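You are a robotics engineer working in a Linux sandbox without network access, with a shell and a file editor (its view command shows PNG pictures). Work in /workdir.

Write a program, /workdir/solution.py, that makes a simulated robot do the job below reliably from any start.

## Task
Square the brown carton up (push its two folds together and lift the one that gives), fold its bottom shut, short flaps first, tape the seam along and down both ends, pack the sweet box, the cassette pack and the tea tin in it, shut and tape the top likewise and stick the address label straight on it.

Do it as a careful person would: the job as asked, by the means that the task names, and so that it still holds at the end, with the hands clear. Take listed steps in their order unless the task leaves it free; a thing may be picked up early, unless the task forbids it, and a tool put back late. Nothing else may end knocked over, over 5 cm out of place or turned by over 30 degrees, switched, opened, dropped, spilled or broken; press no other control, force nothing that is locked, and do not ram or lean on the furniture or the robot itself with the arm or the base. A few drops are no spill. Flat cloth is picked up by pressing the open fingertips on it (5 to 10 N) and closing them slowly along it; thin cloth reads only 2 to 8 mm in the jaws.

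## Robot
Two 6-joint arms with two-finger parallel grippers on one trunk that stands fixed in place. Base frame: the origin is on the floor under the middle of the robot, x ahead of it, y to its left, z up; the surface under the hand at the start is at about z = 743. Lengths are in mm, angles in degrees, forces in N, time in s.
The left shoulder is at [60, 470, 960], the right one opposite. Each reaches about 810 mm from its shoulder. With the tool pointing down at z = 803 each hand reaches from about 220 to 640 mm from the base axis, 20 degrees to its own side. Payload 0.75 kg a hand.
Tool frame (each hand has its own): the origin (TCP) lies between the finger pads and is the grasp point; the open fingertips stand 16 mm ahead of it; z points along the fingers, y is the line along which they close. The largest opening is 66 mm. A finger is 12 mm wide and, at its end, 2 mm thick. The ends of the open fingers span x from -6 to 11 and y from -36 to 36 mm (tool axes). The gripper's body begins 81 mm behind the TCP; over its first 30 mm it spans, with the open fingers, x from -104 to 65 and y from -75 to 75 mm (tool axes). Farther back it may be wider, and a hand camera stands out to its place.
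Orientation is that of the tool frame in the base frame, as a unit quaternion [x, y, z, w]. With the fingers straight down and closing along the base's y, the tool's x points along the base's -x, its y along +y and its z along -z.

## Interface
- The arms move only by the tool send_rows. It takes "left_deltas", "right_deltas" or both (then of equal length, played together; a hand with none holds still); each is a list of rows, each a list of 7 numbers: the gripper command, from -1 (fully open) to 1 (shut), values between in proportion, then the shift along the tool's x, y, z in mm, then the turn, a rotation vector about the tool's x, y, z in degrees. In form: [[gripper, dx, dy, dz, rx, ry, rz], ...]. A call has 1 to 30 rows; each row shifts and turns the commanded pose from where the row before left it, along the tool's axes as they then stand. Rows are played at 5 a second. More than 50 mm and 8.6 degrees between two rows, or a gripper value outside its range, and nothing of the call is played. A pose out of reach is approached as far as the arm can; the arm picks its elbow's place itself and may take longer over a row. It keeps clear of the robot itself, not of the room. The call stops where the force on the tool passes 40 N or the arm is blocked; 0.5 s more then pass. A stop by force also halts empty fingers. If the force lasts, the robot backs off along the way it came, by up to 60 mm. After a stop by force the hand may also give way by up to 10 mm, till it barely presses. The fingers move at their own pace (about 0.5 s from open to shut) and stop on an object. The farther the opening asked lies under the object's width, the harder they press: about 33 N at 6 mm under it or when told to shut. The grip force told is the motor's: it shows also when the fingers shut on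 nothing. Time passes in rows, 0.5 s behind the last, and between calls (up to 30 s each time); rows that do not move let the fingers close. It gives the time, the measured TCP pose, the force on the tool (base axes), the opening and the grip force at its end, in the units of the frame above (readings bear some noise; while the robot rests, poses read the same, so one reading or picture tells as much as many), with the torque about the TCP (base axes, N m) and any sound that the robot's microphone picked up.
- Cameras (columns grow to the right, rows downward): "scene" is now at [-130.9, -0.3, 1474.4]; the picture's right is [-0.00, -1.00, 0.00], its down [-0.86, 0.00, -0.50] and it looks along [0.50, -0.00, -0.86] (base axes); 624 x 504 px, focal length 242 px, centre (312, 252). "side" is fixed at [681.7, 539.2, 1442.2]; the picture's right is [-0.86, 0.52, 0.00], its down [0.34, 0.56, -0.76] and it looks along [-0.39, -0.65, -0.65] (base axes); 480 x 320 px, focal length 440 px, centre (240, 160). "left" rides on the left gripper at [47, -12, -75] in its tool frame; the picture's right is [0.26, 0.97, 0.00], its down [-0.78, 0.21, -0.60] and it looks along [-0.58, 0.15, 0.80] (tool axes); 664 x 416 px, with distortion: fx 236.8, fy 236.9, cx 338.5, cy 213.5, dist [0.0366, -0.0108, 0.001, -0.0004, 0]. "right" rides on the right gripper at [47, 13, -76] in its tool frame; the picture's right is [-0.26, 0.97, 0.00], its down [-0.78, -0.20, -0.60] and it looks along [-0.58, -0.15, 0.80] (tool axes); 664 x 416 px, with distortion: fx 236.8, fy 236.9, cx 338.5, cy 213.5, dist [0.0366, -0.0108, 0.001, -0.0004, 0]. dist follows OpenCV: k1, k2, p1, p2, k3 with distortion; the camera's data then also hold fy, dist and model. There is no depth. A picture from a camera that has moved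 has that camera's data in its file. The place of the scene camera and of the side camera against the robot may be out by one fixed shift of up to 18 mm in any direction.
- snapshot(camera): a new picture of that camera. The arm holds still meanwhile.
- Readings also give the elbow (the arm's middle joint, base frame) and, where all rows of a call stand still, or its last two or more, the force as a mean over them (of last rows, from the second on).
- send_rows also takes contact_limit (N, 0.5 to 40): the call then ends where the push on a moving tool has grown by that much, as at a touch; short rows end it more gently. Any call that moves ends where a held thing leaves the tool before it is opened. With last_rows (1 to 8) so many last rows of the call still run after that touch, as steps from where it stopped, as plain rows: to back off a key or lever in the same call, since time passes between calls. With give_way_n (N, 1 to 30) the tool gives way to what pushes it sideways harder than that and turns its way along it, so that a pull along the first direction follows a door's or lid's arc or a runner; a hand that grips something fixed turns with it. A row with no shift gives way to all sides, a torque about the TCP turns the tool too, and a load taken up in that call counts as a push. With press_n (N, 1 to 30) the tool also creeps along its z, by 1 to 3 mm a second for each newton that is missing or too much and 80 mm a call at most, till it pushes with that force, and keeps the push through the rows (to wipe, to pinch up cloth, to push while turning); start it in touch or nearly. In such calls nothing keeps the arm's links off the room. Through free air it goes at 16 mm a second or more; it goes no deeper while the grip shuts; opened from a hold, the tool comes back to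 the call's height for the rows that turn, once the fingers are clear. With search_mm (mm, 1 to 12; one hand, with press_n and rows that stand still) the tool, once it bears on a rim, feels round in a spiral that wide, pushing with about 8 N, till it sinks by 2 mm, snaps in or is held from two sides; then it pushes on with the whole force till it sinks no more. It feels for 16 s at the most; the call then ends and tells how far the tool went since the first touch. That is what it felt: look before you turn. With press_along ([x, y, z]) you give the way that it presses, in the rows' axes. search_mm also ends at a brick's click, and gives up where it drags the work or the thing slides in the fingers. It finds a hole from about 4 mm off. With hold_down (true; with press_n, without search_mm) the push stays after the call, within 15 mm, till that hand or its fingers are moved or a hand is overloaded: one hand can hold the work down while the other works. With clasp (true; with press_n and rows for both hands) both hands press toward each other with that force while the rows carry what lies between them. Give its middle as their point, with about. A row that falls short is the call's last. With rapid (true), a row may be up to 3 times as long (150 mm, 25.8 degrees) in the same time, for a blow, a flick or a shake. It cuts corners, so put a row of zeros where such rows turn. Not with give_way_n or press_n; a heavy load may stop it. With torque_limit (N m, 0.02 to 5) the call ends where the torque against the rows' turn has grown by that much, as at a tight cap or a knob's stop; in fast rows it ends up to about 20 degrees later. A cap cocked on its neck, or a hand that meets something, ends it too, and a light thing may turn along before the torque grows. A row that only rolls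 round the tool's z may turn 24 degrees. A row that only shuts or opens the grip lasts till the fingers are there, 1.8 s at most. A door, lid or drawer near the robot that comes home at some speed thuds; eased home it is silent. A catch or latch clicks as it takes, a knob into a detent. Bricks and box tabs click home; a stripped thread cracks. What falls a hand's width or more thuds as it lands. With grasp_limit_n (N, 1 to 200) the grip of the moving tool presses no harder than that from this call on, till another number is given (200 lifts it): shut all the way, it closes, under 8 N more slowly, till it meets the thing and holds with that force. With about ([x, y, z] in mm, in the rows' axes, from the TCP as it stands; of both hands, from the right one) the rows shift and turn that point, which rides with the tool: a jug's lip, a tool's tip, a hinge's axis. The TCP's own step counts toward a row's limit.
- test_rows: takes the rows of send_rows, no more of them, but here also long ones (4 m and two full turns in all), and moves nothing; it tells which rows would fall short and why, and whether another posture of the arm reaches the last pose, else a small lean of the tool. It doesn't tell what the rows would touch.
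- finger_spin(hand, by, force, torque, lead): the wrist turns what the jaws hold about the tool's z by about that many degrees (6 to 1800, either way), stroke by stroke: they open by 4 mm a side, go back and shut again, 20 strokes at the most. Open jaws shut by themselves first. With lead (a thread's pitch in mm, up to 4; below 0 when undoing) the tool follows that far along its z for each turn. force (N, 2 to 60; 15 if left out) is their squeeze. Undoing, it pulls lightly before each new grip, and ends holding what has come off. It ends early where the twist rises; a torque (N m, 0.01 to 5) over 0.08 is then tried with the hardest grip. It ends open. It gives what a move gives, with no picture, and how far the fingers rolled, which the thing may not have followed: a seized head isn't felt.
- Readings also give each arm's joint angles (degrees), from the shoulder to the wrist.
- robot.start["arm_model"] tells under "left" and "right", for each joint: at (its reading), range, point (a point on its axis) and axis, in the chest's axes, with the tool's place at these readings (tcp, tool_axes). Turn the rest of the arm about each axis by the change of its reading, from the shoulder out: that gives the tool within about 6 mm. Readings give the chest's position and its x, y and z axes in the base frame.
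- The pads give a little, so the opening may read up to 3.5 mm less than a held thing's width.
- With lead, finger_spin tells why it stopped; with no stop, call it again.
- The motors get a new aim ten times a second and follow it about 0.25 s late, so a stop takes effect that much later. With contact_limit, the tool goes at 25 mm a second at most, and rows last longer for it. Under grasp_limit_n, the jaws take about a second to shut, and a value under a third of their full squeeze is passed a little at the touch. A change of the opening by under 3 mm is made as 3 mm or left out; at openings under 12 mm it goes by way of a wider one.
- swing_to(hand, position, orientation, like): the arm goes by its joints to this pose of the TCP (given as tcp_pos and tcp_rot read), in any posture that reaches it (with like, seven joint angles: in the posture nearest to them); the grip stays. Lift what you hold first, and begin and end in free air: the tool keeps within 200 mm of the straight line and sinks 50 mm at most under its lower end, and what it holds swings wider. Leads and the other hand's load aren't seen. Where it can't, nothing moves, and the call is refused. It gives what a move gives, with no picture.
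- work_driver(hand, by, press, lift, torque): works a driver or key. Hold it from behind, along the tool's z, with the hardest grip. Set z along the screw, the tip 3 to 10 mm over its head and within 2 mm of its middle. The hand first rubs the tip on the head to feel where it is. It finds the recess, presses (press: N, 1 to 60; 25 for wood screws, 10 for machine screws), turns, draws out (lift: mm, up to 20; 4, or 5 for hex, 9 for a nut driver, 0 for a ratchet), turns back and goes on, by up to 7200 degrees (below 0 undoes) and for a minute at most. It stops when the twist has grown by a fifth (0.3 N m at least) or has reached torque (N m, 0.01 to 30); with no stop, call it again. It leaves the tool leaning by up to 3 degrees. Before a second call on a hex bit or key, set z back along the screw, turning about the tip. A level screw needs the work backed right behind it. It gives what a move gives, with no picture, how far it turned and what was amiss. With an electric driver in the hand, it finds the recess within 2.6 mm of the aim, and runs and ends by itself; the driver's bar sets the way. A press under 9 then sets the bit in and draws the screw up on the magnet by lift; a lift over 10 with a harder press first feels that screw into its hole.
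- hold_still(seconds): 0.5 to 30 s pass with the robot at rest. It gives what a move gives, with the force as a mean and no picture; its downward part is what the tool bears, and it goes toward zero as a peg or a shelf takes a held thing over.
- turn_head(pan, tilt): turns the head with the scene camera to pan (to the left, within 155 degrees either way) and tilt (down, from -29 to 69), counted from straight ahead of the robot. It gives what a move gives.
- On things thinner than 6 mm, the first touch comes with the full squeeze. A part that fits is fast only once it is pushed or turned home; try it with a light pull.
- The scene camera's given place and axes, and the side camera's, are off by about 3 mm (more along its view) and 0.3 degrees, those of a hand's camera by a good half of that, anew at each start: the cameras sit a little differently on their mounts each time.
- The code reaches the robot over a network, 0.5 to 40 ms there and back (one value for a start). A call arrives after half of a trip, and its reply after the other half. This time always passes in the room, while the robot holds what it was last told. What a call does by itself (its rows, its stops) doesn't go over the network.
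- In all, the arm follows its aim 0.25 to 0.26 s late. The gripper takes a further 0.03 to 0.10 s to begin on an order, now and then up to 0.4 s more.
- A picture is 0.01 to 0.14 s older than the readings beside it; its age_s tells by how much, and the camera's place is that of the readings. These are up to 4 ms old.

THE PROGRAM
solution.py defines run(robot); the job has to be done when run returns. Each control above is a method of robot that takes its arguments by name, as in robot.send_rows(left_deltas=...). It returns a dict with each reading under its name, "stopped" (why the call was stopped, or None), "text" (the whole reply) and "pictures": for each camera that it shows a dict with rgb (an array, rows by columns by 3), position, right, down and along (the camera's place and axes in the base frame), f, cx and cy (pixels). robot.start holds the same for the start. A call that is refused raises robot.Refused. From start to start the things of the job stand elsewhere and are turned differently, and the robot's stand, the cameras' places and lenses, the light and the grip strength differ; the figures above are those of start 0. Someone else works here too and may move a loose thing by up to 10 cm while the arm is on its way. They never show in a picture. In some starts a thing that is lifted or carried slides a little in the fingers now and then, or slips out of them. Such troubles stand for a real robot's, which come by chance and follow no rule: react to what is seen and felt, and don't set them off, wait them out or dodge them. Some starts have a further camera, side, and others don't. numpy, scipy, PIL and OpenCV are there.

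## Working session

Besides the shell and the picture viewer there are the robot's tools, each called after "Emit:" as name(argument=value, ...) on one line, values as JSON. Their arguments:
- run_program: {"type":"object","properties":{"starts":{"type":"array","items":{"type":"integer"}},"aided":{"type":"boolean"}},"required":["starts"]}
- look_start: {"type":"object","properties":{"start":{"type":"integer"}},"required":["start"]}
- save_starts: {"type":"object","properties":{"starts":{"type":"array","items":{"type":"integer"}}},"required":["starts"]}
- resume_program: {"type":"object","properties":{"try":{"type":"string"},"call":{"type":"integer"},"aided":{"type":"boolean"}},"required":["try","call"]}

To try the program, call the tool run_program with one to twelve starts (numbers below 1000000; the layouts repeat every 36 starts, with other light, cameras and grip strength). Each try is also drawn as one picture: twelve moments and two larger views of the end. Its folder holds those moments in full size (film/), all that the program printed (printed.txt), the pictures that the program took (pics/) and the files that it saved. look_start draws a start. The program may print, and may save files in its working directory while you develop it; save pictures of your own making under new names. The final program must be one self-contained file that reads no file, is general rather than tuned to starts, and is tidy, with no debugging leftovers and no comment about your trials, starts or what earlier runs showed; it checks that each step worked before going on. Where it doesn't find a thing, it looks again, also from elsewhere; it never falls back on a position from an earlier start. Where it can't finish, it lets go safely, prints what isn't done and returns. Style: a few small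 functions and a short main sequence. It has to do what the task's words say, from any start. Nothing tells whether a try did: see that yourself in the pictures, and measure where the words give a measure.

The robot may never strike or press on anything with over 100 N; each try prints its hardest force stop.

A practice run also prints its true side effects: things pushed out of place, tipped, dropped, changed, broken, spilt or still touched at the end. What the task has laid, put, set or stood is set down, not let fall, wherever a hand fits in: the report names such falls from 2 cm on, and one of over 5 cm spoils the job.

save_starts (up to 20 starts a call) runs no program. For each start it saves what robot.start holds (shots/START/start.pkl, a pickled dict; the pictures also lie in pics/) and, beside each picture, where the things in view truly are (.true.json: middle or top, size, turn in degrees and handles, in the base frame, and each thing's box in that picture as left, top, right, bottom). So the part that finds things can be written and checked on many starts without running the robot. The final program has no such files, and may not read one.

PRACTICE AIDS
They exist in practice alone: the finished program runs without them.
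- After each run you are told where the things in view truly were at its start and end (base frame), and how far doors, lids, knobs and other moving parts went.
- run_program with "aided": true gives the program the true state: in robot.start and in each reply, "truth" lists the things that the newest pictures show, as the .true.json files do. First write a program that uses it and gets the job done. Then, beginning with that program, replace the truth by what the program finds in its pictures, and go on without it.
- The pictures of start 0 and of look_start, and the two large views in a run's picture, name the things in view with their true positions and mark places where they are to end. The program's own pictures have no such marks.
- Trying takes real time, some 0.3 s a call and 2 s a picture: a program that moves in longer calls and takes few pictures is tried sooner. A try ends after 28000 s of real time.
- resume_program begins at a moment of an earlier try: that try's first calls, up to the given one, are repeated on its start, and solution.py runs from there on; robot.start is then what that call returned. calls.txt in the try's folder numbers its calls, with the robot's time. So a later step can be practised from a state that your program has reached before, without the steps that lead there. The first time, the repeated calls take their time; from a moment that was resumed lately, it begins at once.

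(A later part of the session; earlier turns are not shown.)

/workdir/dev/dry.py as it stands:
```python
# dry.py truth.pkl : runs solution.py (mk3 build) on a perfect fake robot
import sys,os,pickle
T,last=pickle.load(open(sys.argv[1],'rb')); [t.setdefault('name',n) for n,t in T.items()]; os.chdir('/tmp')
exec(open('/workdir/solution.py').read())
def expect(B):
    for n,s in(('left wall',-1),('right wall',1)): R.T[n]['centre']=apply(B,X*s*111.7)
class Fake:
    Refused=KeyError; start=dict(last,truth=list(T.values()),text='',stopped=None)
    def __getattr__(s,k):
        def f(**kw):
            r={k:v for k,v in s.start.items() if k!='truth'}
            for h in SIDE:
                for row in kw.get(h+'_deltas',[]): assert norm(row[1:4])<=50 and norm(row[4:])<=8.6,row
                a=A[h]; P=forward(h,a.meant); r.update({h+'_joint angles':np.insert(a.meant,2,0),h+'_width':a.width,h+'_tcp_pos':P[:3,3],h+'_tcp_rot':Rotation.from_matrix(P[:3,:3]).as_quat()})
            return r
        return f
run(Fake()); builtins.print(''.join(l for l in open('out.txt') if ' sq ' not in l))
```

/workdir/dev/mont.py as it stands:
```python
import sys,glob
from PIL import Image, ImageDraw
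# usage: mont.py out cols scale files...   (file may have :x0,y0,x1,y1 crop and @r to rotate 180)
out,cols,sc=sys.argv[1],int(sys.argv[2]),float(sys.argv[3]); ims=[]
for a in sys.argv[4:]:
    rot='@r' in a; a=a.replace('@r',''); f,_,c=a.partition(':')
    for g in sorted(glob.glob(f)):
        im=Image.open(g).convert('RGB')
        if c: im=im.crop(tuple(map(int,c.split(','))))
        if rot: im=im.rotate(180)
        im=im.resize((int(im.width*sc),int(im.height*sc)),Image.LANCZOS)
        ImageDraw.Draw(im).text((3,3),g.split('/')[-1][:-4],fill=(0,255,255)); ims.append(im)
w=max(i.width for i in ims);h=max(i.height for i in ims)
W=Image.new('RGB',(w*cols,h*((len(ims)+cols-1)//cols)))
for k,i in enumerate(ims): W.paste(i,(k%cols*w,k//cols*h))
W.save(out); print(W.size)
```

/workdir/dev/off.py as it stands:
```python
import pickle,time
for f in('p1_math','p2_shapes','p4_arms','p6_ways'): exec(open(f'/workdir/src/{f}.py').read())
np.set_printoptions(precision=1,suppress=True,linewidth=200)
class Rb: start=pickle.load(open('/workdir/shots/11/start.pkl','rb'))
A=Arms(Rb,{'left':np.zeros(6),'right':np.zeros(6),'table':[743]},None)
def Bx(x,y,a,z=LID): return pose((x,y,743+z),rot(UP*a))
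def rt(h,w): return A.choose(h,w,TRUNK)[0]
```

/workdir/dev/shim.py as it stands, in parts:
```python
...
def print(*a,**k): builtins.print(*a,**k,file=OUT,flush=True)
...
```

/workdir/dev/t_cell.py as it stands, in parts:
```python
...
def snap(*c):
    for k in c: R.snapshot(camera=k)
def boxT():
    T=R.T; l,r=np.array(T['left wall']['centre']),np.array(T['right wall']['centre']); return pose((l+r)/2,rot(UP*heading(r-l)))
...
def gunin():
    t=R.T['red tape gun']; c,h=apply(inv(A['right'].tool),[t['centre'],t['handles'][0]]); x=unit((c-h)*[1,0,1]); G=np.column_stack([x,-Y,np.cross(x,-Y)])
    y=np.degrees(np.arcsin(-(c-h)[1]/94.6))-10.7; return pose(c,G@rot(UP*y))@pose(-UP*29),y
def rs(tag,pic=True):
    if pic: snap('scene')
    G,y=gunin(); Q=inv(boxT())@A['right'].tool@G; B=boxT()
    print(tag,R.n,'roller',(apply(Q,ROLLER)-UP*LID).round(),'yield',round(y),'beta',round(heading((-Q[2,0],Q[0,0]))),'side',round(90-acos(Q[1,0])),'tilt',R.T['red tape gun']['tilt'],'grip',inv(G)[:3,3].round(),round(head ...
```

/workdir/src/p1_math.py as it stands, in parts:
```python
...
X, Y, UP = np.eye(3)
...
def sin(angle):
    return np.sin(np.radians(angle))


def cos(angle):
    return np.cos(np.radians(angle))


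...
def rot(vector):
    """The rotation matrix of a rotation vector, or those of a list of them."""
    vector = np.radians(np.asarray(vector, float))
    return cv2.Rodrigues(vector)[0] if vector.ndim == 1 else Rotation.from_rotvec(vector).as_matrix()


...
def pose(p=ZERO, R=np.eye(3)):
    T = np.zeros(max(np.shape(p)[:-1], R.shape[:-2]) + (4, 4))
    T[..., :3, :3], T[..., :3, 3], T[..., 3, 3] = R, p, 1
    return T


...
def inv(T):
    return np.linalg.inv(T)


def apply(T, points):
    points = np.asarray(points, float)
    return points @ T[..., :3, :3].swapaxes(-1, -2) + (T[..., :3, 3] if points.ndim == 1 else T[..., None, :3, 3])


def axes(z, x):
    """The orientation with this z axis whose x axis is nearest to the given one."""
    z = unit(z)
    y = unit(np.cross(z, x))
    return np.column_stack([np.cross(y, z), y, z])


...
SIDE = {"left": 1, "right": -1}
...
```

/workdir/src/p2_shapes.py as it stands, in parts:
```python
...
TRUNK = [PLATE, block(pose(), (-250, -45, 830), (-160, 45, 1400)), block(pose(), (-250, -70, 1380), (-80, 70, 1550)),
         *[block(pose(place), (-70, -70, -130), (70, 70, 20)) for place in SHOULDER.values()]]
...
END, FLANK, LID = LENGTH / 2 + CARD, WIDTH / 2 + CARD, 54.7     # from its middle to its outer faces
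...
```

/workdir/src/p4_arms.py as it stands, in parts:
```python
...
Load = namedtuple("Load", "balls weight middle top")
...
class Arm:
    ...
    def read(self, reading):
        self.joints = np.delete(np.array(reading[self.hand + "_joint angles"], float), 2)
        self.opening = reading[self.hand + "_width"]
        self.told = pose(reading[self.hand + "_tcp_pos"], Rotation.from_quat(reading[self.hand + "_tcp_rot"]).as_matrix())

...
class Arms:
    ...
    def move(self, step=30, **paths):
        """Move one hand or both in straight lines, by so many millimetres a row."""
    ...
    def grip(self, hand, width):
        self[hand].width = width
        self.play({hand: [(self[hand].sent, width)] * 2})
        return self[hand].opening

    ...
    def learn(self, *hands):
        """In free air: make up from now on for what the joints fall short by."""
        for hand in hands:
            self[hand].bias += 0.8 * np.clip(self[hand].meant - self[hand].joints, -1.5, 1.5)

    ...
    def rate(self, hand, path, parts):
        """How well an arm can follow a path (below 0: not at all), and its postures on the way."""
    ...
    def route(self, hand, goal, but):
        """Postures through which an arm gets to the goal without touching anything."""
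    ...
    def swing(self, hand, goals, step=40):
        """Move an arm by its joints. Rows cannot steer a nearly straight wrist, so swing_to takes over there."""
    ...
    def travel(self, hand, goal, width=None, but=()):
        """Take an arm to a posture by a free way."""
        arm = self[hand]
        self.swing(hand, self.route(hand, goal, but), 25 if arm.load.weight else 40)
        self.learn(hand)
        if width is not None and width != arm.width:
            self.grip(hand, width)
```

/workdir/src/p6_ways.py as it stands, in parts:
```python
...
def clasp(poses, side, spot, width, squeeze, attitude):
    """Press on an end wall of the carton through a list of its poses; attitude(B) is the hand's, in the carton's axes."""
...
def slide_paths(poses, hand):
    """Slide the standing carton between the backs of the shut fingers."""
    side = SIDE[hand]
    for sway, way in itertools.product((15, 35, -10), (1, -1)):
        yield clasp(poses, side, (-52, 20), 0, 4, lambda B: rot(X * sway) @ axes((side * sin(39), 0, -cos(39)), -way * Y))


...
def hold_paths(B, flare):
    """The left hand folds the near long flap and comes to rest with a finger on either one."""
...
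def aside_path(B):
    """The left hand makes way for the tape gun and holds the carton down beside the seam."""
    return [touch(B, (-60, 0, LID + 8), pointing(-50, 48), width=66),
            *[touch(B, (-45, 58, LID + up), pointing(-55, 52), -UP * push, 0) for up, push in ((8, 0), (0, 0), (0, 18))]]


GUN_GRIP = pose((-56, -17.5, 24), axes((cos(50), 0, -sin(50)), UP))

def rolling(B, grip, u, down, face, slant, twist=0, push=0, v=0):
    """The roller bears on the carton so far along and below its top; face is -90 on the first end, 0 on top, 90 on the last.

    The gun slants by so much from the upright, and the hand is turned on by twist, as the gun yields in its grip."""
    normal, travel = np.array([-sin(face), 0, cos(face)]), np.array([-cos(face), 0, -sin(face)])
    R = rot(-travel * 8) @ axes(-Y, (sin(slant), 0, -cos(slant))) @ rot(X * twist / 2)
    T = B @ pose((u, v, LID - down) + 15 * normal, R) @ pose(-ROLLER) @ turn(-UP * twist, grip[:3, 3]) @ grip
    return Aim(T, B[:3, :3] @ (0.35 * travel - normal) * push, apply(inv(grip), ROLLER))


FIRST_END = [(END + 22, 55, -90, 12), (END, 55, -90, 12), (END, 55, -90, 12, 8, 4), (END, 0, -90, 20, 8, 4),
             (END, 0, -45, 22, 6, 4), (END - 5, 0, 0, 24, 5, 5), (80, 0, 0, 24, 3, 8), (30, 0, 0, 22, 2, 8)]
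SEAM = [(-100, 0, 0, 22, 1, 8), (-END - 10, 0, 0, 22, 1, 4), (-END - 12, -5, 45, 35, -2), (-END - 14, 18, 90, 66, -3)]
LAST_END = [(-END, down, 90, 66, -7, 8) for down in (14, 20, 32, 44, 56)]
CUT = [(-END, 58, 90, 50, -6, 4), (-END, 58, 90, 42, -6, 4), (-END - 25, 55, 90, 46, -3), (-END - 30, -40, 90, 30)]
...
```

```bash
cd /workdir && cat > /tmp/f.py <<'E'
exec(open('dev/off.py').read())
def one(poses,hand,sway,way,lean,v=-52):
    side=SIDE[hand]
    return clasp(poses, side, (v, 20), 0,4, lambda B: rot(X * sway) @ axes((side * sin(lean), 0, -cos(lean)), -way * Y))
for P in([Bx(378,0,-91),Bx(410,-110,-40)],[Bx(370,0,-70),Bx(410,-110,-40)],[Bx(410,-110,-40,129),Bx(365,5,-90,129)],[Bx(410,-110,-40,129),Bx(420,-200,-90,129)]):
  for h in SIDE:
    for lean in(39,30):
        print(h[0],lean,[max(round(A.rate(h,one(P,h,s,w,lean),TRUNK)[0]) for w in(1,-1)) for s in range(-45,61,15)])
E
timeout 300 python3 /tmp/f.py
```

```text
l 39 [6, 6, -10, -3, -6, -11, -11, -19]
l 30 [11, 11, 12, 8, 3, -4, -11, -15]
r 39 [-37, -23, 3, 11, 11, 11, 11, 6]
r 30 [-36, -20, 8, 12, 11, 5, 11, 3]
l 39 [7, 6, -10, -14, -6, -11, -11, -19]
l 30 [11, 11, 11, 9, 3, -4, -10, -15]
r 39 [-37, -23, 4, 11, 11, 11, 11, 11]
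r 30 [-36, -20, 8, 12, 11, 11, 11, 11]
l 39 [11, 11, 11, 11, 8, -3, 11, 6]
l 30 [11, 11, 12, 12, 12, 11, 7, -7]
r 39 [-38, -25, 3, 11, 11, 9, 9, 11]
r 30 [-39, -24, 8, 12, 12, 3, 6, 11]
l 39 [-2, 10, 12, 12, 12, 11, 11, 6]
l 30 [-30, -18, 12, 12, 12, 12, 7, -6]
r 39 [-37, -23, 3, 12, 11, 11, 11, 7]
r 30 [-38, -22, 8, 12, 12, 11, 11, 5]
```

```bash
cd /workdir && sed -i 's/itertools.product((15, 35, -10), (1, -1))/itertools.product((0, -20, 20, -40, 45), (1, -1))/; s/sin(39), 0, -cos(39)/sin(32), 0, -cos(32)/' src/p6_ways.py; ./mk3 dev/e_3.py; timeout 200 python3 dev/dry.py runs/068*/truth.pkl | grep -v roller
```

```text
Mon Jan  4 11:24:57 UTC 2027
   rate left 11.4 [34. 26. 92.  2. 13.  6.] [ 68.  35. 109.  58.  54. 122.]
   rate right 11.5 [ 18.  17.  67.  27.  29. -39.] [ 42.  47. 122.  54.  85.   0.]
   rate left 7.9 [  47.   21.   88.  -34.  -61. -110.] [ 82.  44. 126.  94. -16.  76.]
   rate right 11.6 [  17.   32.   60.   34.   72. -111.] [ 29.  44.  80.  37.  88. -97.]
   rate left 10.4 [ 52.  34.  61. -19.  22. -82.] [78. 49. 84. 59. 39. 30.]
gun 10.588230354978695 [  6.   26.4 133.8 141.2  22.6  19.4]
w 0
tape 2.209562557371502
cpu 1.41986217
```

Emit:
resume_program(try="068_start11", call=319, aided=true)

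```text
start 11: the program ran to its end; ended at 627 s after 9 calls; force stops 1, the hardest at 40 N; side effects: carton right is still touched; carton left is still touched; carton left top is still touched; carton right top is still touched; picture: runs/069_start11/film.png
truly, at the start (base frame, mm): brown carton middle [380.0, 9.0, 745.0], turned -91.0 degrees; sweet box middle [442.0, 231.0, 761.0], turned -141.0 degrees; brown carton inside top [333.0, 9.0, 821.0], turned -91.0 degrees; cassette pack middle [306.0, 297.0, 778.0], turned -71.0 degrees; tea tin middle [585.0, 190.0, 778.0], turned 13.0 degrees; address label middle [552.0, 307.0, 818.0], turned -89.0 degrees; brown carton front bottom flap middle [289.0, 10.0, 745.0], turned to 0.0 degrees (shut 90.0, open 0.0); label feeder middle [590.0, 308.0, 780.0], turned -89.0 degrees; brown carton left bottom flap middle [293.0, 45.0, 751.0], turned to 0.0 degrees (shut 90.0, open 0.0); brown carton back bottom flap middle [287.0, -140.0, 754.0], turned to 0.0 degrees (shut 90.0, open 0.0); brown carton left wall middle [381.0, 44.0, 751.0], turned to 2.0 degrees (shut 90.0, open 0.0); brown carton back wall middle [378.0, -141.0, 754.0], turned to 178.0 degrees (shut 90.0, open 0.0); brown carton left top flap middle [468.0, 43.0, 751.0], turned to 0.0 degrees (shut 90.0, open 0.0); brown carton front top flap middle [472.0, 8.0, 745.0], turned to 0.0 degrees (shut 90.0, open 0.0); brown carton back top flap middle [470.0, -142.0, 754.0], turned to 0.0 degrees (shut 90.0, open 0.0)
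truly, at the end (base frame, mm): brown carton middle [456.0, 2.0, 798.0], turned -91.0 degrees; sweet box middle [401.0, 27.0, 768.0], turned 95.0 degrees; cassette pack middle [351.0, 26.0, 785.0], turned -82.0 degrees; tea tin middle [355.0, -70.0, 785.0], turned -1.0 degrees; address label middle [552.0, 307.0, 818.0], turned -89.0 degrees; brown carton left top flap middle [381.0, 133.0, 879.0], turned to -32.3 degrees (shut 90.0, open 0.0); brown carton right wall middle [376.0, -111.0, 798.0], turned to 87.5 degrees (shut 90.0, open 0.0); brown carton left wall middle [382.0, 112.0, 798.0], turned to 87.5 degrees (shut 90.0, open 0.0); brown carton right top flap middle [376.0, -110.0, 885.0], turned to 1.7 degrees (shut 90.0, open 0.0); brown carton right bottom flap middle [376.0, -73.0, 748.0], turned to 89.9 degrees (shut 90.0, open 0.0); brown carton left bottom flap middle [382.0, 74.0, 748.0], turned to 89.9 degrees (shut 90.0, open 0.0); brown carton back wall middle [302.0, -1.0, 798.0], turned to 92.5 degrees (shut 90.0, open 0.0); brown carton back top flap middle [269.0, 0.0, 869.0], turned to -61.3 degrees (shut 90.0, open 0.0); brown carton back bottom flap middle [340.0, -2.0, 745.0], turned to 90.1 degrees (shut 90.0, open 0.0); brown carton front bottom flap middle [418.0, 3.0, 745.0], turned to 90.2 degrees (shut 90.0, open 0.0); brown carton front top flap middle [489.0, 1.0, 870.0], turned to -60.0 degrees (shut 90.0, open 0.0)
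truly, parts that move: brown carton front bottom flap turns from 90 (shut) to 0 (open) degrees: 0 at the start, 0 to 90.2 on the way, 90.2 at the end; brown carton left bottom flap turns from 90 (shut) to 0 (open) degrees: 0 at the start, 0 to 89.9 on the way, 89.9 at the end; brown carton back bottom flap turns from 90 (shut) to 0 (open) degrees: 0 at the start, 0 to 90.1 on the way, 90.1 at the end; brown carton left wall turns from 90 (shut) to 0 (open) degrees: 2 at the start, 2 to 87.5 on the way, 87.5 at the end; brown carton back wall turns from 90 (shut) to 0 (open) degrees: 178 at the start, 92.5 to 178 on the way, 92.5 at the end; brown carton left top flap turns from 90 (shut) to 0 (open) degrees: 0 at the start, -32.3 to 0.8 on the way, -32.3 at the end; brown carton front top flap turns from 90 (shut) to 0 (open) degrees: 0 at the start, -60.4 to 0 on the way, -60 at the end; brown carton back top flap turns from 90 (shut) to 0 (open) degrees: 0 at the start, -61.9 to 0 on the way, -61.3 at the end
```

```bash
cd /workdir && SKIP="scene\|left" ./last 4 0.7 13 | cut -c1-150; R=$(ls -dt runs/* | head -1); python3 dev/mont.py v/a.png 4 2 $(ls $R/pics/*side.png | tail -4 | sed 's/$/:120,80,340,280/')
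```

```text
runs/069_start11 328 626.9 s snapshot
 rate left 11.4 [33 26 92 2 13 5] [68 35 109 59 54 122]
 rate right 11.5 [18 18 67 27 29 -39] [43 47 122 54 85 1]
 !! 8 stopped in row 5 (left hand): the force on the tool passed its limit at 40 N (the readings are from after the stop); the commanded pose is now t
^^^^^^^^^
 File "solution.py", line 366, in take
 raise (Slipped if "left the tool" in trouble else Failed)(trouble)
<run_path>.Failed: stopped in row 5 (left hand): the force on the tool passed its limit at 40 N (the readings are from after the stop); the commanded 

cpu 0.21582322899999995
(1344, 224)
(1760, 400)
```

View /workdir/v/a.png

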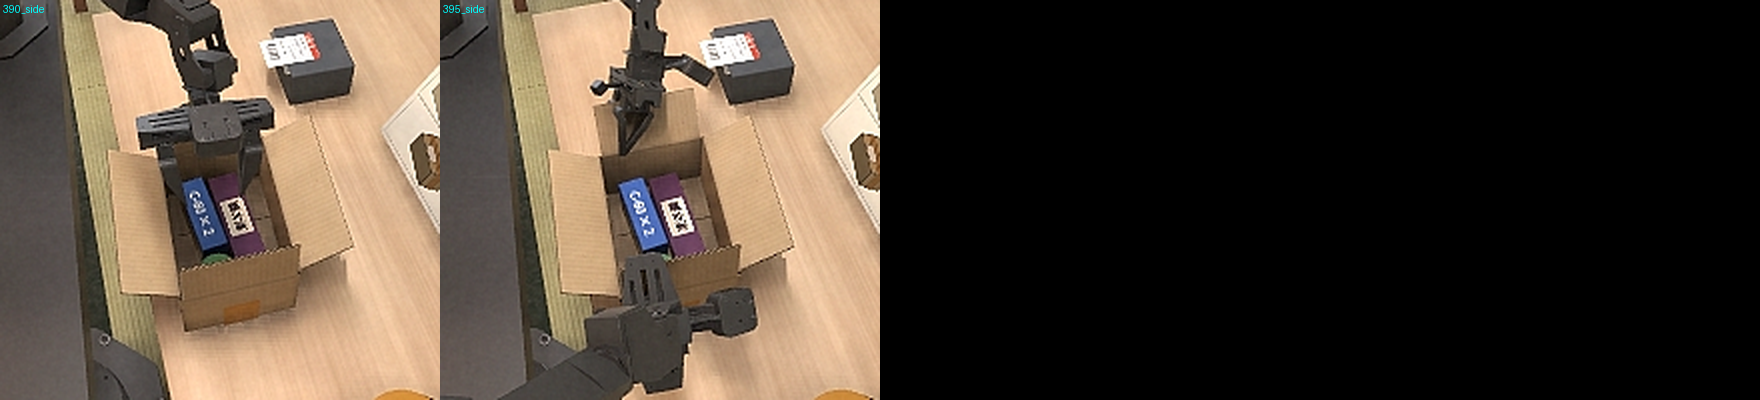

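```bash
cd /workdir && python3 - <<'E'
s=open('src/p4_arms.py').read()
s=s.replace('''        arm = self[hand]
        self.swing(hand, self.route(hand, goal, but), 25 if arm.load.weight else 40)
        self.learn(hand)
        if width is not None and width != arm.width:
''','''        arm = self[hand]
        if width is not None and width < arm.width:
            self.grip(hand, width)
        self.swing(hand, self.route(hand, goal, but), 25 if arm.load.weight else 40)
        self.learn(hand)
        if width is not None and width > arm.width:
''')
open('src/p4_arms.py','w').write(s)
E
./mk3 dev/e_3.py
```

```text
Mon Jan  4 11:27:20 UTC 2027
```

Emit:
resume_program(try="068_start11", call=319, aided=true)

```text
start 11: the program ran to its end; ended at 781 s after 66 calls; force stops 0; side effects: none; picture: runs/070_start11/film.png
truly, at the start (base frame, mm): brown carton middle [380.0, 9.0, 745.0], turned -91.0 degrees; sweet box middle [442.0, 231.0, 761.0], turned -141.0 degrees; brown carton inside top [333.0, 9.0, 821.0], turned -91.0 degrees; cassette pack middle [306.0, 297.0, 778.0], turned -71.0 degrees; tea tin middle [585.0, 190.0, 778.0], turned 13.0 degrees; address label middle [552.0, 307.0, 818.0], turned -89.0 degrees; brown carton front bottom flap middle [289.0, 10.0, 745.0], turned to 0.0 degrees (shut 90.0, open 0.0); label feeder middle [590.0, 308.0, 780.0], turned -89.0 degrees; brown carton left bottom flap middle [293.0, 45.0, 751.0], turned to 0.0 degrees (shut 90.0, open 0.0); brown carton back bottom flap middle [287.0, -140.0, 754.0], turned to 0.0 degrees (shut 90.0, open 0.0); brown carton left wall middle [381.0, 44.0, 751.0], turned to 2.0 degrees (shut 90.0, open 0.0); brown carton back wall middle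 [378.0, -141.0, 754.0], turned to 178.0 degrees (shut 90.0, open 0.0); brown carton left top flap middle [468.0, 43.0, 751.0], turned to 0.0 degrees (shut 90.0, open 0.0); brown carton front top flap middle [472.0, 8.0, 745.0], turned to 0.0 degrees (shut 90.0, open 0.0); brown carton back top flap middle [470.0, -142.0, 754.0], turned to 0.0 degrees (shut 90.0, open 0.0)
truly, at the end (base frame, mm): brown carton middle [472.0, -59.0, 798.0], turned -49.0 degrees; sweet box middle [414.0, -77.0, 768.0], turned 138.0 degrees; brown carton inside top [414.0, -109.0, 751.0], turned -49.0 degrees; tea tin middle [446.0, -180.0, 785.0], turned 41.0 degrees; address label middle [552.0, 307.0, 818.0], turned -89.0 degrees; red tape gun middle [502.0, -338.0, 772.0], turned 34.0 degrees; brown carton right wall middle [489.0, -196.0, 798.0], turned to 87.5 degrees (shut 90.0, open 0.0); brown carton right top flap middle [463.0, -168.0, 847.0], turned to 89.7 degrees (shut 90.0, open 0.0); brown carton right bottom flap middle [463.0, -168.0, 748.0], turned to 89.7 degrees (shut 90.0, open 0.0); brown carton back wall middle [360.0, -164.0, 798.0], turned to 92.5 degrees (shut 90.0, open 0.0); brown carton back top flap middle [389.0, -139.0, 851.0], turned to 90.0 degrees (shut 90.0, open 0.0); brown carton back bottom flap middle [389.0, -139.0, 745.0], turned to 90.0 degrees (shut 90.0, open 0.0); brown carton front top flap middle [443.0, -84.0, 851.0], turned to 90.0 degrees (shut 90.0, open 0.0); brown carton front bottom flap middle [443.0, -84.0, 745.0], turned to 90.0 degrees (shut 90.0, open 0.0); brown carton left top flap middle [369.0, -55.0, 847.0], turned to 89.7 degrees (shut 90.0, open 0.0); brown carton left wall middle [342.0, -27.0, 798.0], turned to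 87.5 degrees (shut 90.0, open 0.0)
truly, parts that move: brown carton front bottom flap turns from 90 (shut) to 0 (open) degrees: 0 at the start, 0 to 90.1 on the way, 90 at the end; brown carton left bottom flap turns from 90 (shut) to 0 (open) degrees: 0 at the start, 0 to 89.8 on the way, 89.7 at the end; brown carton back bottom flap turns from 90 (shut) to 0 (open) degrees: 0 at the start, 0 to 90.1 on the way, 90 at the end; brown carton left wall turns from 90 (shut) to 0 (open) degrees: 2 at the start, 2 to 87.5 on the way, 87.5 at the end; brown carton back wall turns from 90 (shut) to 0 (open) degrees: 178 at the start, 92.5 to 178 on the way, 92.5 at the end; brown carton left top flap turns from 90 (shut) to 0 (open) degrees: 0 at the start, 0 to 91.7 on the way, 89.7 at the end; brown carton front top flap turns from 90 (shut) to 0 (open) degrees: 0 at the start, -60 to 90.3 on the way, 90 at the end; brown carton back top flap turns from 90 (shut) to 0 (open) degrees: 0 at the start, -66.2 to 90.3 on the way, 90 at the end
```

```bash
cd /workdir && SKIP="scene\|left" ./last 4 0.7 13 | cut -c1-150; R=$(ls -dt runs/* | head -1); python3 dev/mont.py v/a.png 4 2 $(ls $R/pics/*side.png | tail -4 | sed 's/$/:120,80,340,280/')
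```

```text
runs/070_start11 385 780.6 s snapshot
 rate left 11.4 [33 26 92 2 13 5] [68 35 109 59 54 122]
 rate right 11.5 [18 18 67 27 29 -39] [43 47 122 54 85 1]
 down 9 [408 -110 798] -41 90 sq 88 [-61, 3, -60, 14] [-8 15 3] [-2 -6 4] [0 2 -2] [-1 1 -2]
 free 11 [408 -110 798] -41 90 sq 88 [-61, 2, -60, 1] [3 -6 -2] [-8 -2 1] [0 2 -9] [-1 0 -4]
 rate left 7.7 [47 21 89 -38 -60 -110] [81 43 126 93 -15 78]
 rate right 11.6 [17 31 62 34 70 -110] [29 43 82 37 86 -97]
 5 17 [412 -111 798] -46 90 sq 88 [-61, 85, -60, 84] [-3 -0 7] [1 -2 7] [1 -4 8] [2 -1 10]
 10 19 [412 -111 798] -46 90 sq 88 [-61, 87, 45, 89] [-3 14 12] [1 -1 6] [7 5 7] [2 0 8]
 13 20 [412 -111 798] -46 90 sq 88 [-61, 85, 48, 89] [-2 9 11] [3 1 6] [8 4 7] [2 2 12]
 17 21 [410 -115 798] -46 90 sq 88 [-61, 90, 90, 90] [2 -6 -2] [7 4 19] [1 2 -9] [1 1 2]
 rate left 11.1 [50 34 56 -30 21 -85] [81 51 84 57 48 51]
 fold 27 [415 -112 798] -49 90 sq 88 [3, 90, 90, 90] [-0 -10 1] [2 2 17] [9 4 -14] [3 0 1]
 folded 30 [415 -112 798] -49 90 sq 88 [90, 90, 90, 90] [2 -3 26] [3 1 14] [12 6 -1] [4 0 2]
 free 31 [415 -112 798] -49 90 sq 88 [90, 90, 90, 90] [2 -2 26] [-0 -0 -3] [12 6 -1] [0 0 -2]
gun 10.588230354978695 [6 26.4 133.8 141.2 22.6 19.4]
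w 22.0
tape 4.70397321479967
near 41 roller [154 -9 -57] yield -1 beta 11 side -3 tilt 89 grip [-64 -20 22] 41 [0 0 -2] 21.8 [90, 90]
 ! 42 heard: rip
(113.5, 55, -90) 42 roller [127 2 -57] yield 6 beta 12 side -2 tilt 90 grip [-65 -18 22] 41 [9 1 -5] 23.7 [90, 90]
 ! 43 heard: snap, rip, rip, rip
(108.5, 0, 0) 43 roller [119 -3 7] yield 5 beta 26 side 7 tilt 98 grip [-65 -19 21] 40 [5 2 -1] 23.4 [90, 90]
(30, 0, 0) 44 roller [51 -5 13] yield 8 beta 29 side 6 tilt 92 grip [-65 -21 21] 41 [-2 -5 2] 24.4 [90, 90]
 ! 46 heard: snap
(-100, 0, 0) 46 roller [-80 -11 13] yield 8 beta 29 side 5 tilt 91 grip [-63 -22 21] 42 [0 -6 -0] 24.4 [90, 90]
(-127.5, 18, 90) 48 roller [-141 -14 -19] yield -4 beta 66 side 4 tilt 89 grip [-65 -22 18] 45 [2 -11 -4] 22.1 [90, 90]
(-113.5, 14, 90) 49 roller [-125 -30 -38] yield -10 beta 64 side -1 tilt 90 grip [-66 -22 17] 48 [-5 16 -6] 24.1 [90, 90]
(np.float64(-111.0103061832443), 20, 90) 50 roller [-127 -33 -45] yield -11 beta 63 side -1 tilt 91 grip [-66 -21 17] 48 [-6 14 -5] 24.2 [90, 90]
(np.float64(-109.58858190907605), 32, 90) 51 roller [-126 -34 -54] yield -11 beta 63 side -1 tilt 92 grip [-66 -19 16] 48 [-4 6 -3] 24.5 [90, 90]
(np.float64(-107.64883955419235), 44, 90) 52 roller [-126 -33 -64] yield -11 beta 62 side -1 tilt 92 grip [-65 -20 17] 48 [-5 7 -2] 24.6 [90, 90]
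(np.float64(-105.50458298010923), 56, 90) 53 roller [-126 -37 -79] yield -12 beta 62 side -2 tilt 93 grip [-66 -20 17] 50 [-6 6 -2] 25.1 [90, 90]
(-113.5, 58, 90) 55 roller [-133 -33 -73] yield -11 beta 40 side -3 tilt 88 grip [-65 -20 17] 48 [-2 10 -4] 24.4 [90, 90]
(-143.5, -40, 90) 56 roller [-177 -23 24] yield -8 beta 24 side -2 tilt 89 grip [-67 -22 17] 45 [-0 1 -8] 23.2 [90, 90]
 66 [416 -112 798] -49 90 sq 88 [90, 90, 90, 90] [4 -2 3] [4 -0 -4] [2 6 1] [-2 1 -4]
cpu 1.4266341
(1344, 448)
(1760, 400)
```

View /workdir/v/a.png

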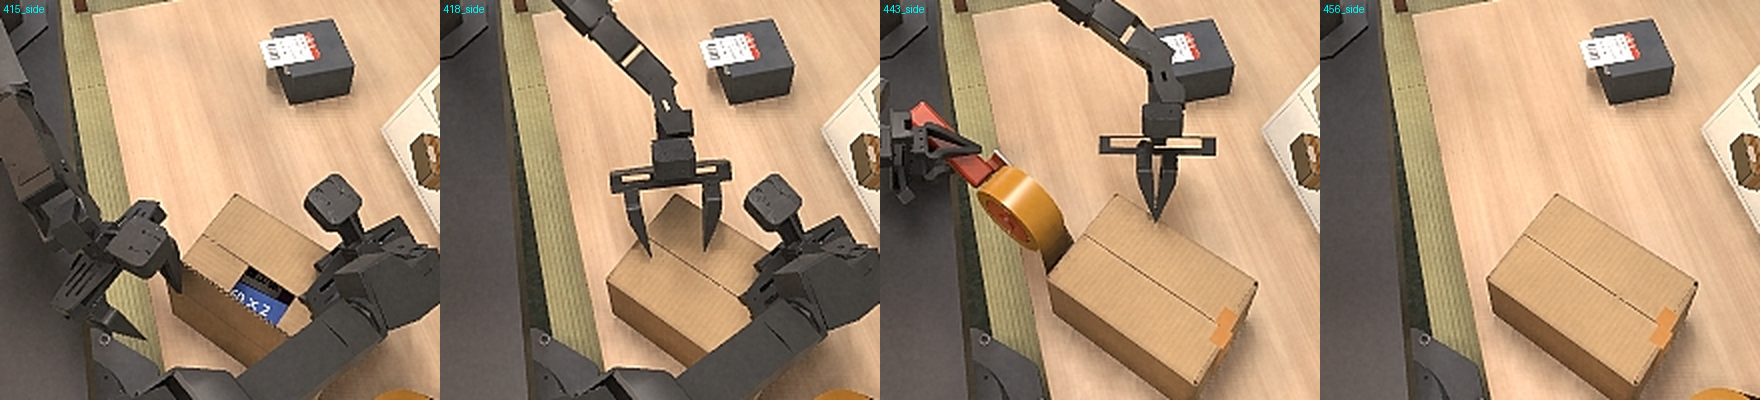

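```bash
cd /workdir && sed -n '373,378p' runs/070_start11/calls.txt; cp dev/e_3.py dev/e_top.py; python3 - <<'E'
s=open('src/p6_ways.py').read()
s=s.replace("twist=0, push=0, v=0):","twist=0, push=0, v=0, cant=15):").replace("rot(-travel * 8)","rot(-travel * cant)").replace("+ 15 * normal","+ (12.5 * cos(cant) + 26 * sin(cant)) * normal")
open('src/p6_ways.py','w').write(s)
E
cat > dev/e_4.py <<'E'
def main():
    snap('scene','side'); r=A['right']; B=boxT(); g=inv(gunin()[0]) if r.opening<30 else GUN_GRIP
    r.load=Load(np.zeros((0,4)),5,apply(inv(g),(20,0,29)),g[2,:3]); A.move(10,left=aside_path(B)[-1:])
    def go(step,*L): A.move(step,right=[rolling(B,g,*l) for l in L]); rs(L[-1],0)
    go(20,(-100,-50,0,5,0,0,-45,10),(90,-50,0,5,0,0,-45,10),(90,-15,0,5,0,0,-45,10)); A.learn('right')
    go(5,(90,0,0,5,0,0,-45,10),(90,0,0,5,0,6,-45,10))
    for u,c in((60,10),(20,15),(-20,20),(-60,25),(-100,30)): go(6,(u,0,0,5,0,6,-45,c))
    go(10,(-100,-60,0,5,0,0,-45,15),(100,-100,0,5,0,0,-45,15)); snap('side','right')
E
./mk3 dev/e_4.py; timeout 200 python3 dev/dry.py runs/070*/truth.pkl | tail -3
```

```text
373 748.1 s snapshot
374 752.1 s send_rows
375 756.2 s send_rows
376 756.3 s snapshot
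377 761.9 s send_rows
378 765.0 s send_rows
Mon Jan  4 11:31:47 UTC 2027

cpu 0.03990811
```

Emit:
resume_program(try="070_start11", call=375, aided=true)

```text
start 11: the program ran to its end; ended at 758 s after 5 calls; force stops 0; side effects: carton is still touched; carton front top is still touched; pc gun is still touched; picture: runs/071_start11/film.png
truly, at the start (base frame, mm): brown carton middle [380.0, 9.0, 745.0], turned -91.0 degrees; sweet box middle [442.0, 231.0, 761.0], turned -141.0 degrees; brown carton inside top [333.0, 9.0, 821.0], turned -91.0 degrees; cassette pack middle [306.0, 297.0, 778.0], turned -71.0 degrees; tea tin middle [585.0, 190.0, 778.0], turned 13.0 degrees; address label middle [552.0, 307.0, 818.0], turned -89.0 degrees; brown carton front bottom flap middle [289.0, 10.0, 745.0], turned to 0.0 degrees (shut 90.0, open 0.0); label feeder middle [590.0, 308.0, 780.0], turned -89.0 degrees; brown carton left bottom flap middle [293.0, 45.0, 751.0], turned to 0.0 degrees (shut 90.0, open 0.0); brown carton back bottom flap middle [287.0, -140.0, 754.0], turned to 0.0 degrees (shut 90.0, open 0.0); brown carton left wall middle [381.0, 44.0, 751.0], turned to 2.0 degrees (shut 90.0, open 0.0); brown carton back wall middle [378.0, -141.0, 754.0], turned to 178.0 degrees (shut 90.0, open 0.0); brown carton left top flap middle [468.0, 43.0, 751.0], turned to 0.0 degrees (shut 90.0, open 0.0); brown carton front top flap middle [472.0, 8.0, 745.0], turned to 0.0 degrees (shut 90.0, open 0.0); brown carton back top flap middle [470.0, -142.0, 754.0], turned to 0.0 degrees (shut 90.0, open 0.0)
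truly, at the end (base frame, mm): brown carton middle [471.0, -59.0, 798.0], turned -49.0 degrees; sweet box middle [414.0, -77.0, 768.0], turned 138.0 degrees; brown carton inside top [413.0, -109.0, 751.0], turned -49.0 degrees; tea tin middle [446.0, -180.0, 785.0], turned 41.0 degrees; address label middle [552.0, 307.0, 818.0], turned -89.0 degrees; brown carton front top flap middle [451.0, -77.0, 878.0], turned to 45.3 degrees (shut 90.0, open 0.0); red tape gun middle [293.0, 39.0, 1022.0], turned -32.0 degrees; brown carton left top flap middle [368.0, -55.0, 848.0], turned to 88.6 degrees (shut 90.0, open 0.0); brown carton left wall middle [342.0, -27.0, 798.0], turned to 87.5 degrees (shut 90.0, open 0.0); brown carton front bottom flap middle [442.0, -84.0, 745.0], turned to 90.0 degrees (shut 90.0, open 0.0); brown carton back top flap middle [379.0, -147.0, 878.0], turned to 44.4 degrees (shut 90.0, open 0.0); brown carton left bottom flap middle [368.0, -55.0, 748.0], turned to 89.7 degrees (shut 90.0, open 0.0); brown carton right top flap middle [462.0, -168.0, 848.0], turned to 88.6 degrees (shut 90.0, open 0.0); brown carton back bottom flap middle [388.0, -139.0, 745.0], turned to 90.0 degrees (shut 90.0, open 0.0); brown carton back wall middle [359.0, -164.0, 798.0], turned to 92.5 degrees (shut 90.0, open 0.0); brown carton right bottom flap middle [462.0, -168.0, 748.0], turned to 89.7 degrees (shut 90.0, open 0.0)
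truly, parts that move: brown carton front bottom flap turns from 90 (shut) to 0 (open) degrees: 0 at the start, 0 to 90.1 on the way, 90 at the end; brown carton left bottom flap turns from 90 (shut) to 0 (open) degrees: 0 at the start, 0 to 89.8 on the way, 89.7 at the end; brown carton back bottom flap turns from 90 (shut) to 0 (open) degrees: 0 at the start, 0 to 90.1 on the way, 90 at the end; brown carton left wall turns from 90 (shut) to 0 (open) degrees: 2 at the start, 2 to 87.5 on the way, 87.5 at the end; brown carton back wall turns from 90 (shut) to 0 (open) degrees: 178 at the start, 92.5 to 178 on the way, 92.5 at the end; brown carton left top flap turns from 90 (shut) to 0 (open) degrees: 0 at the start, 0 to 91.7 on the way, 88.6 at the end; brown carton front top flap turns from 90 (shut) to 0 (open) degrees: 0 at the start, -60 to 90.3 on the way, 45.3 at the end; brown carton back top flap turns from 90 (shut) to 0 (open) degrees: 0 at the start, -66.2 to 90.3 on the way, 44.4 at the end
```

```bash
cd /workdir && SKIP="scene\|left" ./last 2 1.3 2 | cut -c1-150
```

```text
runs/071_start11 380 758.2 s snapshot
 ~~~~^^
 File "solution.py", line 635, in boxT
 T=R.T; l,r=np.array(T[left wall][centre]),np.array(T[right wall][centre]); return pose((l+r)/2,rot(UP*heading(r-l)))
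 ~^^^^^^^^^^^^^^
KeyError: right wall

cpu 0.02895918000000003
(1248, 416)
```

View /workdir/v/a.png

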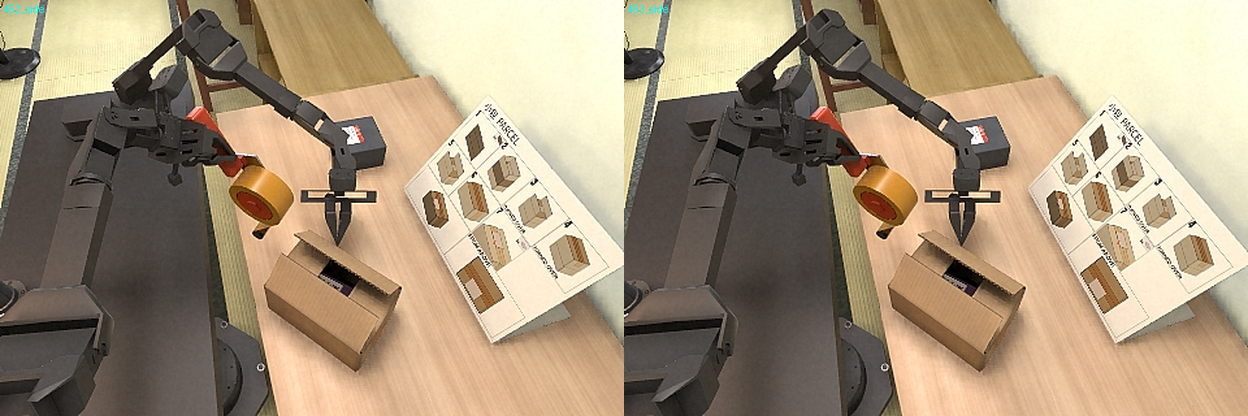

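```bash
cd /workdir && sed -n '358,362p' runs/070_start11/calls.txt; python3 - <<'E'
s=open('dev/t_cell.py').read()
s=s.replace("    T=R.T; l,r=","    T=R.T\n    if 'right wall' not in T: a=T['brown carton']['yaw']; return pose(T['left wall']['centre'],rot(UP*a))@pose(X*111.7)\n    l,r=",1)
open('dev/t_cell.py','w').write(s)
E
cat > dev/e_4.py <<'E'
def main():
    snap('scene','side'); r=A['right']; B=boxT(); g=inv(gunin()[0]) if r.opening<30 else GUN_GRIP
    r.load=Load(np.zeros((0,4)),5,apply(inv(g),(20,0,29)),g[2,:3]); A.move(10,left=next(hold_paths(B,0))[-2:])
    def go(step,*L): A.move(step,right=[rolling(B,g,*l) for l in L]); rs(np.round(L[-1]),0)
    go(10,(END+25,30,-90,12),FIRST_END[0]); A.learn('right')
    go(5,(END,55,-90,12),(END,55,-90,12,8,4)); go(4,(END,25,-90,16,8,4)); go(4,(END,0,-90,20,8,4))
    go(4,(END,0,-45,22,6,4),(END-5,0,0,20,4,5)); go(6,(80,0,0,8,1,6)); go(6,(30,0,0,5,0,6)); snap('side')
    A.move(12,left=aside_path(B))
    for u,c in((-10,19),(-50,23),(-95,28)): go(6,(u,0,0,5,0,6,0,c))
    go(6,(-END-10,0,0,15,0,4),*SEAM[2:]); o=0
    for u,*l in LAST_END: go(4,(u+o,*l)); o+=.7*(inv(B)@r.tool-inv(B)@r.aim)[0,3]
    go(5,*CUT[:2]); go(10,*CUT[2:]); snap('side','right','scene')
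E
./mk3 dev/e_4.py; timeout 200 python3 dev/dry.py runs/070*/truth.pkl | tail -3
```

```text
358 708.2 s send_rows
359 713.5 s send_rows
360 713.5 s snapshot
361 716.3 s send_rows
362 722.7 s send_rows
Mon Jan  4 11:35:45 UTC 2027

cpu 0.031610119999999964
```

Emit:
resume_program(try="070_start11", call=360, aided=true)

```text
start 11: the program ran to its end; ended at 768 s after 29 calls; force stops 0; side effects: carton front top is still touched; pc gun is still touched; picture: runs/072_start11/film.png
truly, at the start (base frame, mm): brown carton middle [380.0, 9.0, 745.0], turned -91.0 degrees; sweet box middle [442.0, 231.0, 761.0], turned -141.0 degrees; brown carton inside top [333.0, 9.0, 821.0], turned -91.0 degrees; cassette pack middle [306.0, 297.0, 778.0], turned -71.0 degrees; tea tin middle [585.0, 190.0, 778.0], turned 13.0 degrees; address label middle [552.0, 307.0, 818.0], turned -89.0 degrees; brown carton front bottom flap middle [289.0, 10.0, 745.0], turned to 0.0 degrees (shut 90.0, open 0.0); label feeder middle [590.0, 308.0, 780.0], turned -89.0 degrees; brown carton left bottom flap middle [293.0, 45.0, 751.0], turned to 0.0 degrees (shut 90.0, open 0.0); brown carton back bottom flap middle [287.0, -140.0, 754.0], turned to 0.0 degrees (shut 90.0, open 0.0); brown carton left wall middle [381.0, 44.0, 751.0], turned to 2.0 degrees (shut 90.0, open 0.0); brown carton back wall middle [378.0, -141.0, 754.0], turned to 178.0 degrees (shut 90.0, open 0.0); brown carton left top flap middle [468.0, 43.0, 751.0], turned to 0.0 degrees (shut 90.0, open 0.0); brown carton front top flap middle [472.0, 8.0, 745.0], turned to 0.0 degrees (shut 90.0, open 0.0); brown carton back top flap middle [470.0, -142.0, 754.0], turned to 0.0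 degrees (shut 90.0, open 0.0)
truly, at the end (base frame, mm): brown carton middle [471.0, -59.0, 798.0], turned -49.0 degrees; sweet box middle [414.0, -77.0, 768.0], turned 138.0 degrees; brown carton inside top [413.0, -109.0, 751.0], turned -49.0 degrees; tea tin middle [446.0, -180.0, 785.0], turned 41.0 degrees; address label middle [552.0, 307.0, 818.0], turned -89.0 degrees; brown carton front top flap middle [443.0, -84.0, 851.0], turned to 90.3 degrees (shut 90.0, open 0.0); brown carton left top flap middle [368.0, -55.0, 847.0], turned to 90.0 degrees (shut 90.0, open 0.0); red tape gun middle [280.0, 24.0, 1026.0], turned -36.0 degrees; brown carton left wall middle [342.0, -27.0, 798.0], turned to 87.5 degrees (shut 90.0, open 0.0); brown carton back top flap middle [388.0, -139.0, 851.0], turned to 90.3 degrees (shut 90.0, open 0.0); brown carton front bottom flap middle [443.0, -84.0, 745.0], turned to 90.0 degrees (shut 90.0, open 0.0); brown carton right top flap middle [463.0, -168.0, 847.0], turned to 90.0 degrees (shut 90.0, open 0.0); brown carton back wall middle [360.0, -164.0, 798.0], turned to 92.5 degrees (shut 90.0, open 0.0); brown carton back bottom flap middle [388.0, -139.0, 745.0], turned to 90.0 degrees (shut 90.0, open 0.0); brown carton right bottom flap middle [463.0, -168.0, 748.0], turned to 89.7 degrees (shut 90.0, open 0.0); brown carton right wall middle [489.0, -196.0, 798.0], turned to 87.5 degrees (shut 90.0, open 0.0)
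truly, parts that move: brown carton front bottom flap turns from 90 (shut) to 0 (open) degrees: 0 at the start, 0 to 90.1 on the way, 90 at the end; brown carton left bottom flap turns from 90 (shut) to 0 (open) degrees: 0 at the start, 0 to 89.8 on the way, 89.7 at the end; brown carton back bottom flap turns from 90 (shut) to 0 (open) degrees: 0 at the start, 0 to 90.1 on the way, 90 at the end; brown carton left wall turns from 90 (shut) to 0 (open) degrees: 2 at the start, 2 to 87.5 on the way, 87.5 at the end; brown carton back wall turns from 90 (shut) to 0 (open) degrees: 178 at the start, 92.5 to 178 on the way, 92.5 at the end; brown carton left top flap turns from 90 (shut) to 0 (open) degrees: 0 at the start, 0 to 91.7 on the way, 90 at the end; brown carton front top flap turns from 90 (shut) to 0 (open) degrees: 0 at the start, -60 to 90.3 on the way, 90.3 at the end; brown carton back top flap turns from 90 (shut) to 0 (open) degrees: 0 at the start, -66.2 to 90.3 on the way, 90.3 at the end
```

```bash
cd /workdir && ./last 2 1.3 2 | cut -c1-150;  R=$(ls -dt runs/* | head -1); python3 dev/mont.py v/a.png 3 2.5 $(ls $R/pics/*side.png | tail -2 | sed 's/$/:140,100,340,300/') $(ls $R/pics/*scene.png | tail -1):240,120,440,320
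```

```text
runs/072_start11 389 768.1 s snapshot
[136 55 -90 12] 6 roller [158 -2 -55] yield 0 beta 12 side -3 tilt 90 grip [-60 -19 25] 39 [0 -0 -2] 21.8 [90, 90]
 ! 7 heard: rip
[114 55 -90 12 8 4] 7 roller [130 2 -58] yield 5 beta 11 side -3 tilt 91 grip [-60 -18 25] 39 [9 0 -5] 23.2 [90, 90]
 ! 8 heard: snap, rip
[114 25 -90 16 8 4] 8 roller [131 4 -30] yield 6 beta 15 side -3 tilt 91 grip [-61 -19 26] 39 [4 -3 -8] 23.2 [90, 90]
 ! 9 heard: rip
[114 0 -90 20 8 4] 9 roller [129 6 0] yield 6 beta 19 side -4 tilt 92 grip [-61 -19 26] 39 [-1 -6 -4] 23.2 [90, 90]
 ! 10 heard: rip
[108 0 0 20 4 5] 10 roller [120 -4 10] yield 5 beta 24 side 13 tilt 105 grip [-60 -19 24] 39 [6 3 -2] 23.1 [90, 90]
[80 0 0 8 1 6] 11 roller [117 -5 10] yield 7 beta 18 side 14 tilt 101 grip [-61 -20 24] 39 [3 -3 -4] 24.5 [90, 90]
 ! 12 heard: rip
[30 0 0 5 0 6] 12 roller [22 -5 16] yield -2 beta 3 side 14 tilt 104 grip [-61 -21 22] 40 [1 0 -2] 21.8 [90, 90]
 ! 15 heard: rip
[-10 0 0 5 0 6 0 19] 15 roller [-16 -5 16] yield -2 beta 3 side 18 tilt 109 grip [-61 -22 22] 40 [3 3 2] 21.8 [90, 90]
 ! 16 heard: rip
[-50 0 0 5 0 6 0 23] 16 roller [-55 -7 17] yield -2 beta 4 side 22 tilt 112 grip [-60 -23 23] 40 [2 4 3] 21.8 [90, 90]
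[-95 0 0 5 0 6 0 28] 17 roller [-100 -6 18] yield -2 beta 4 side 27 tilt 117 grip [-59 -22 22] 40 [0 -1 4] 21.8 [90, 90]
[-128 18 90 66 -3] 19 roller [-141 -5 -17] yield -3 beta 67 side 13 tilt 89 grip [-60 -22 20] 39 [1 -7 -3] 21.8 [90, 90]
 ! 20 heard: snap, rip
[-114 14 90 66 -7 8] 20 roller [-128 -11 -36] yield -9 beta 64 side 12 tilt 89 grip [-60 -21 20] 40 [-6 13 -7] 24.1 [90, 90]
[-112 20 90 66 -7 8] 21 roller [-128 -14 -40] yield -9 beta 64 side 11 tilt 91 grip [-59 -21 20] 41 [-6 7 -2] 24.2 [90, 90]
 ! 22 heard: rip
[-109 32 90 66 -7 8] 22 roller [-127 -16 -51] yield -10 beta 63 side 10 tilt 92 grip [-59 -21 20] 41 [-5 6 -2] 24.5 [90, 90]
 ! 23 heard: snap, rip
[-107 44 90 66 -7 8] 23 roller [-126 -18 -63] yield -10 beta 62 side 10 tilt 93 grip [-59 -21 20] 42 [-6 7 -2] 24.8 [90, 90]
 ! 24 heard: rip
[-106 56 90 66 -7 8] 24 roller [-127 -23 -81] yield -12 beta 61 side 9 tilt 94 grip [-58 -20 20] 43 [-5 4 -1] 25.2 [90, 90]
[-114 58 90 42 -6 4] 25 roller [-134 -25 -75] yield -12 beta 39 side 4 tilt 91 grip [-59 -21 20] 43 [-2 10 -5] 25.3 [90, 90]
 ! 26 heard: snap
[-144 -40 90 30] 26 roller [-186 -17 23] yield -10 beta 21 side 3 tilt 92 grip [-59 -23 20] 41 [-0 2 -8] 24.6 [90, 90]
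cpu 0.21866860999999999
(1726, 655)
(1500, 500)
```

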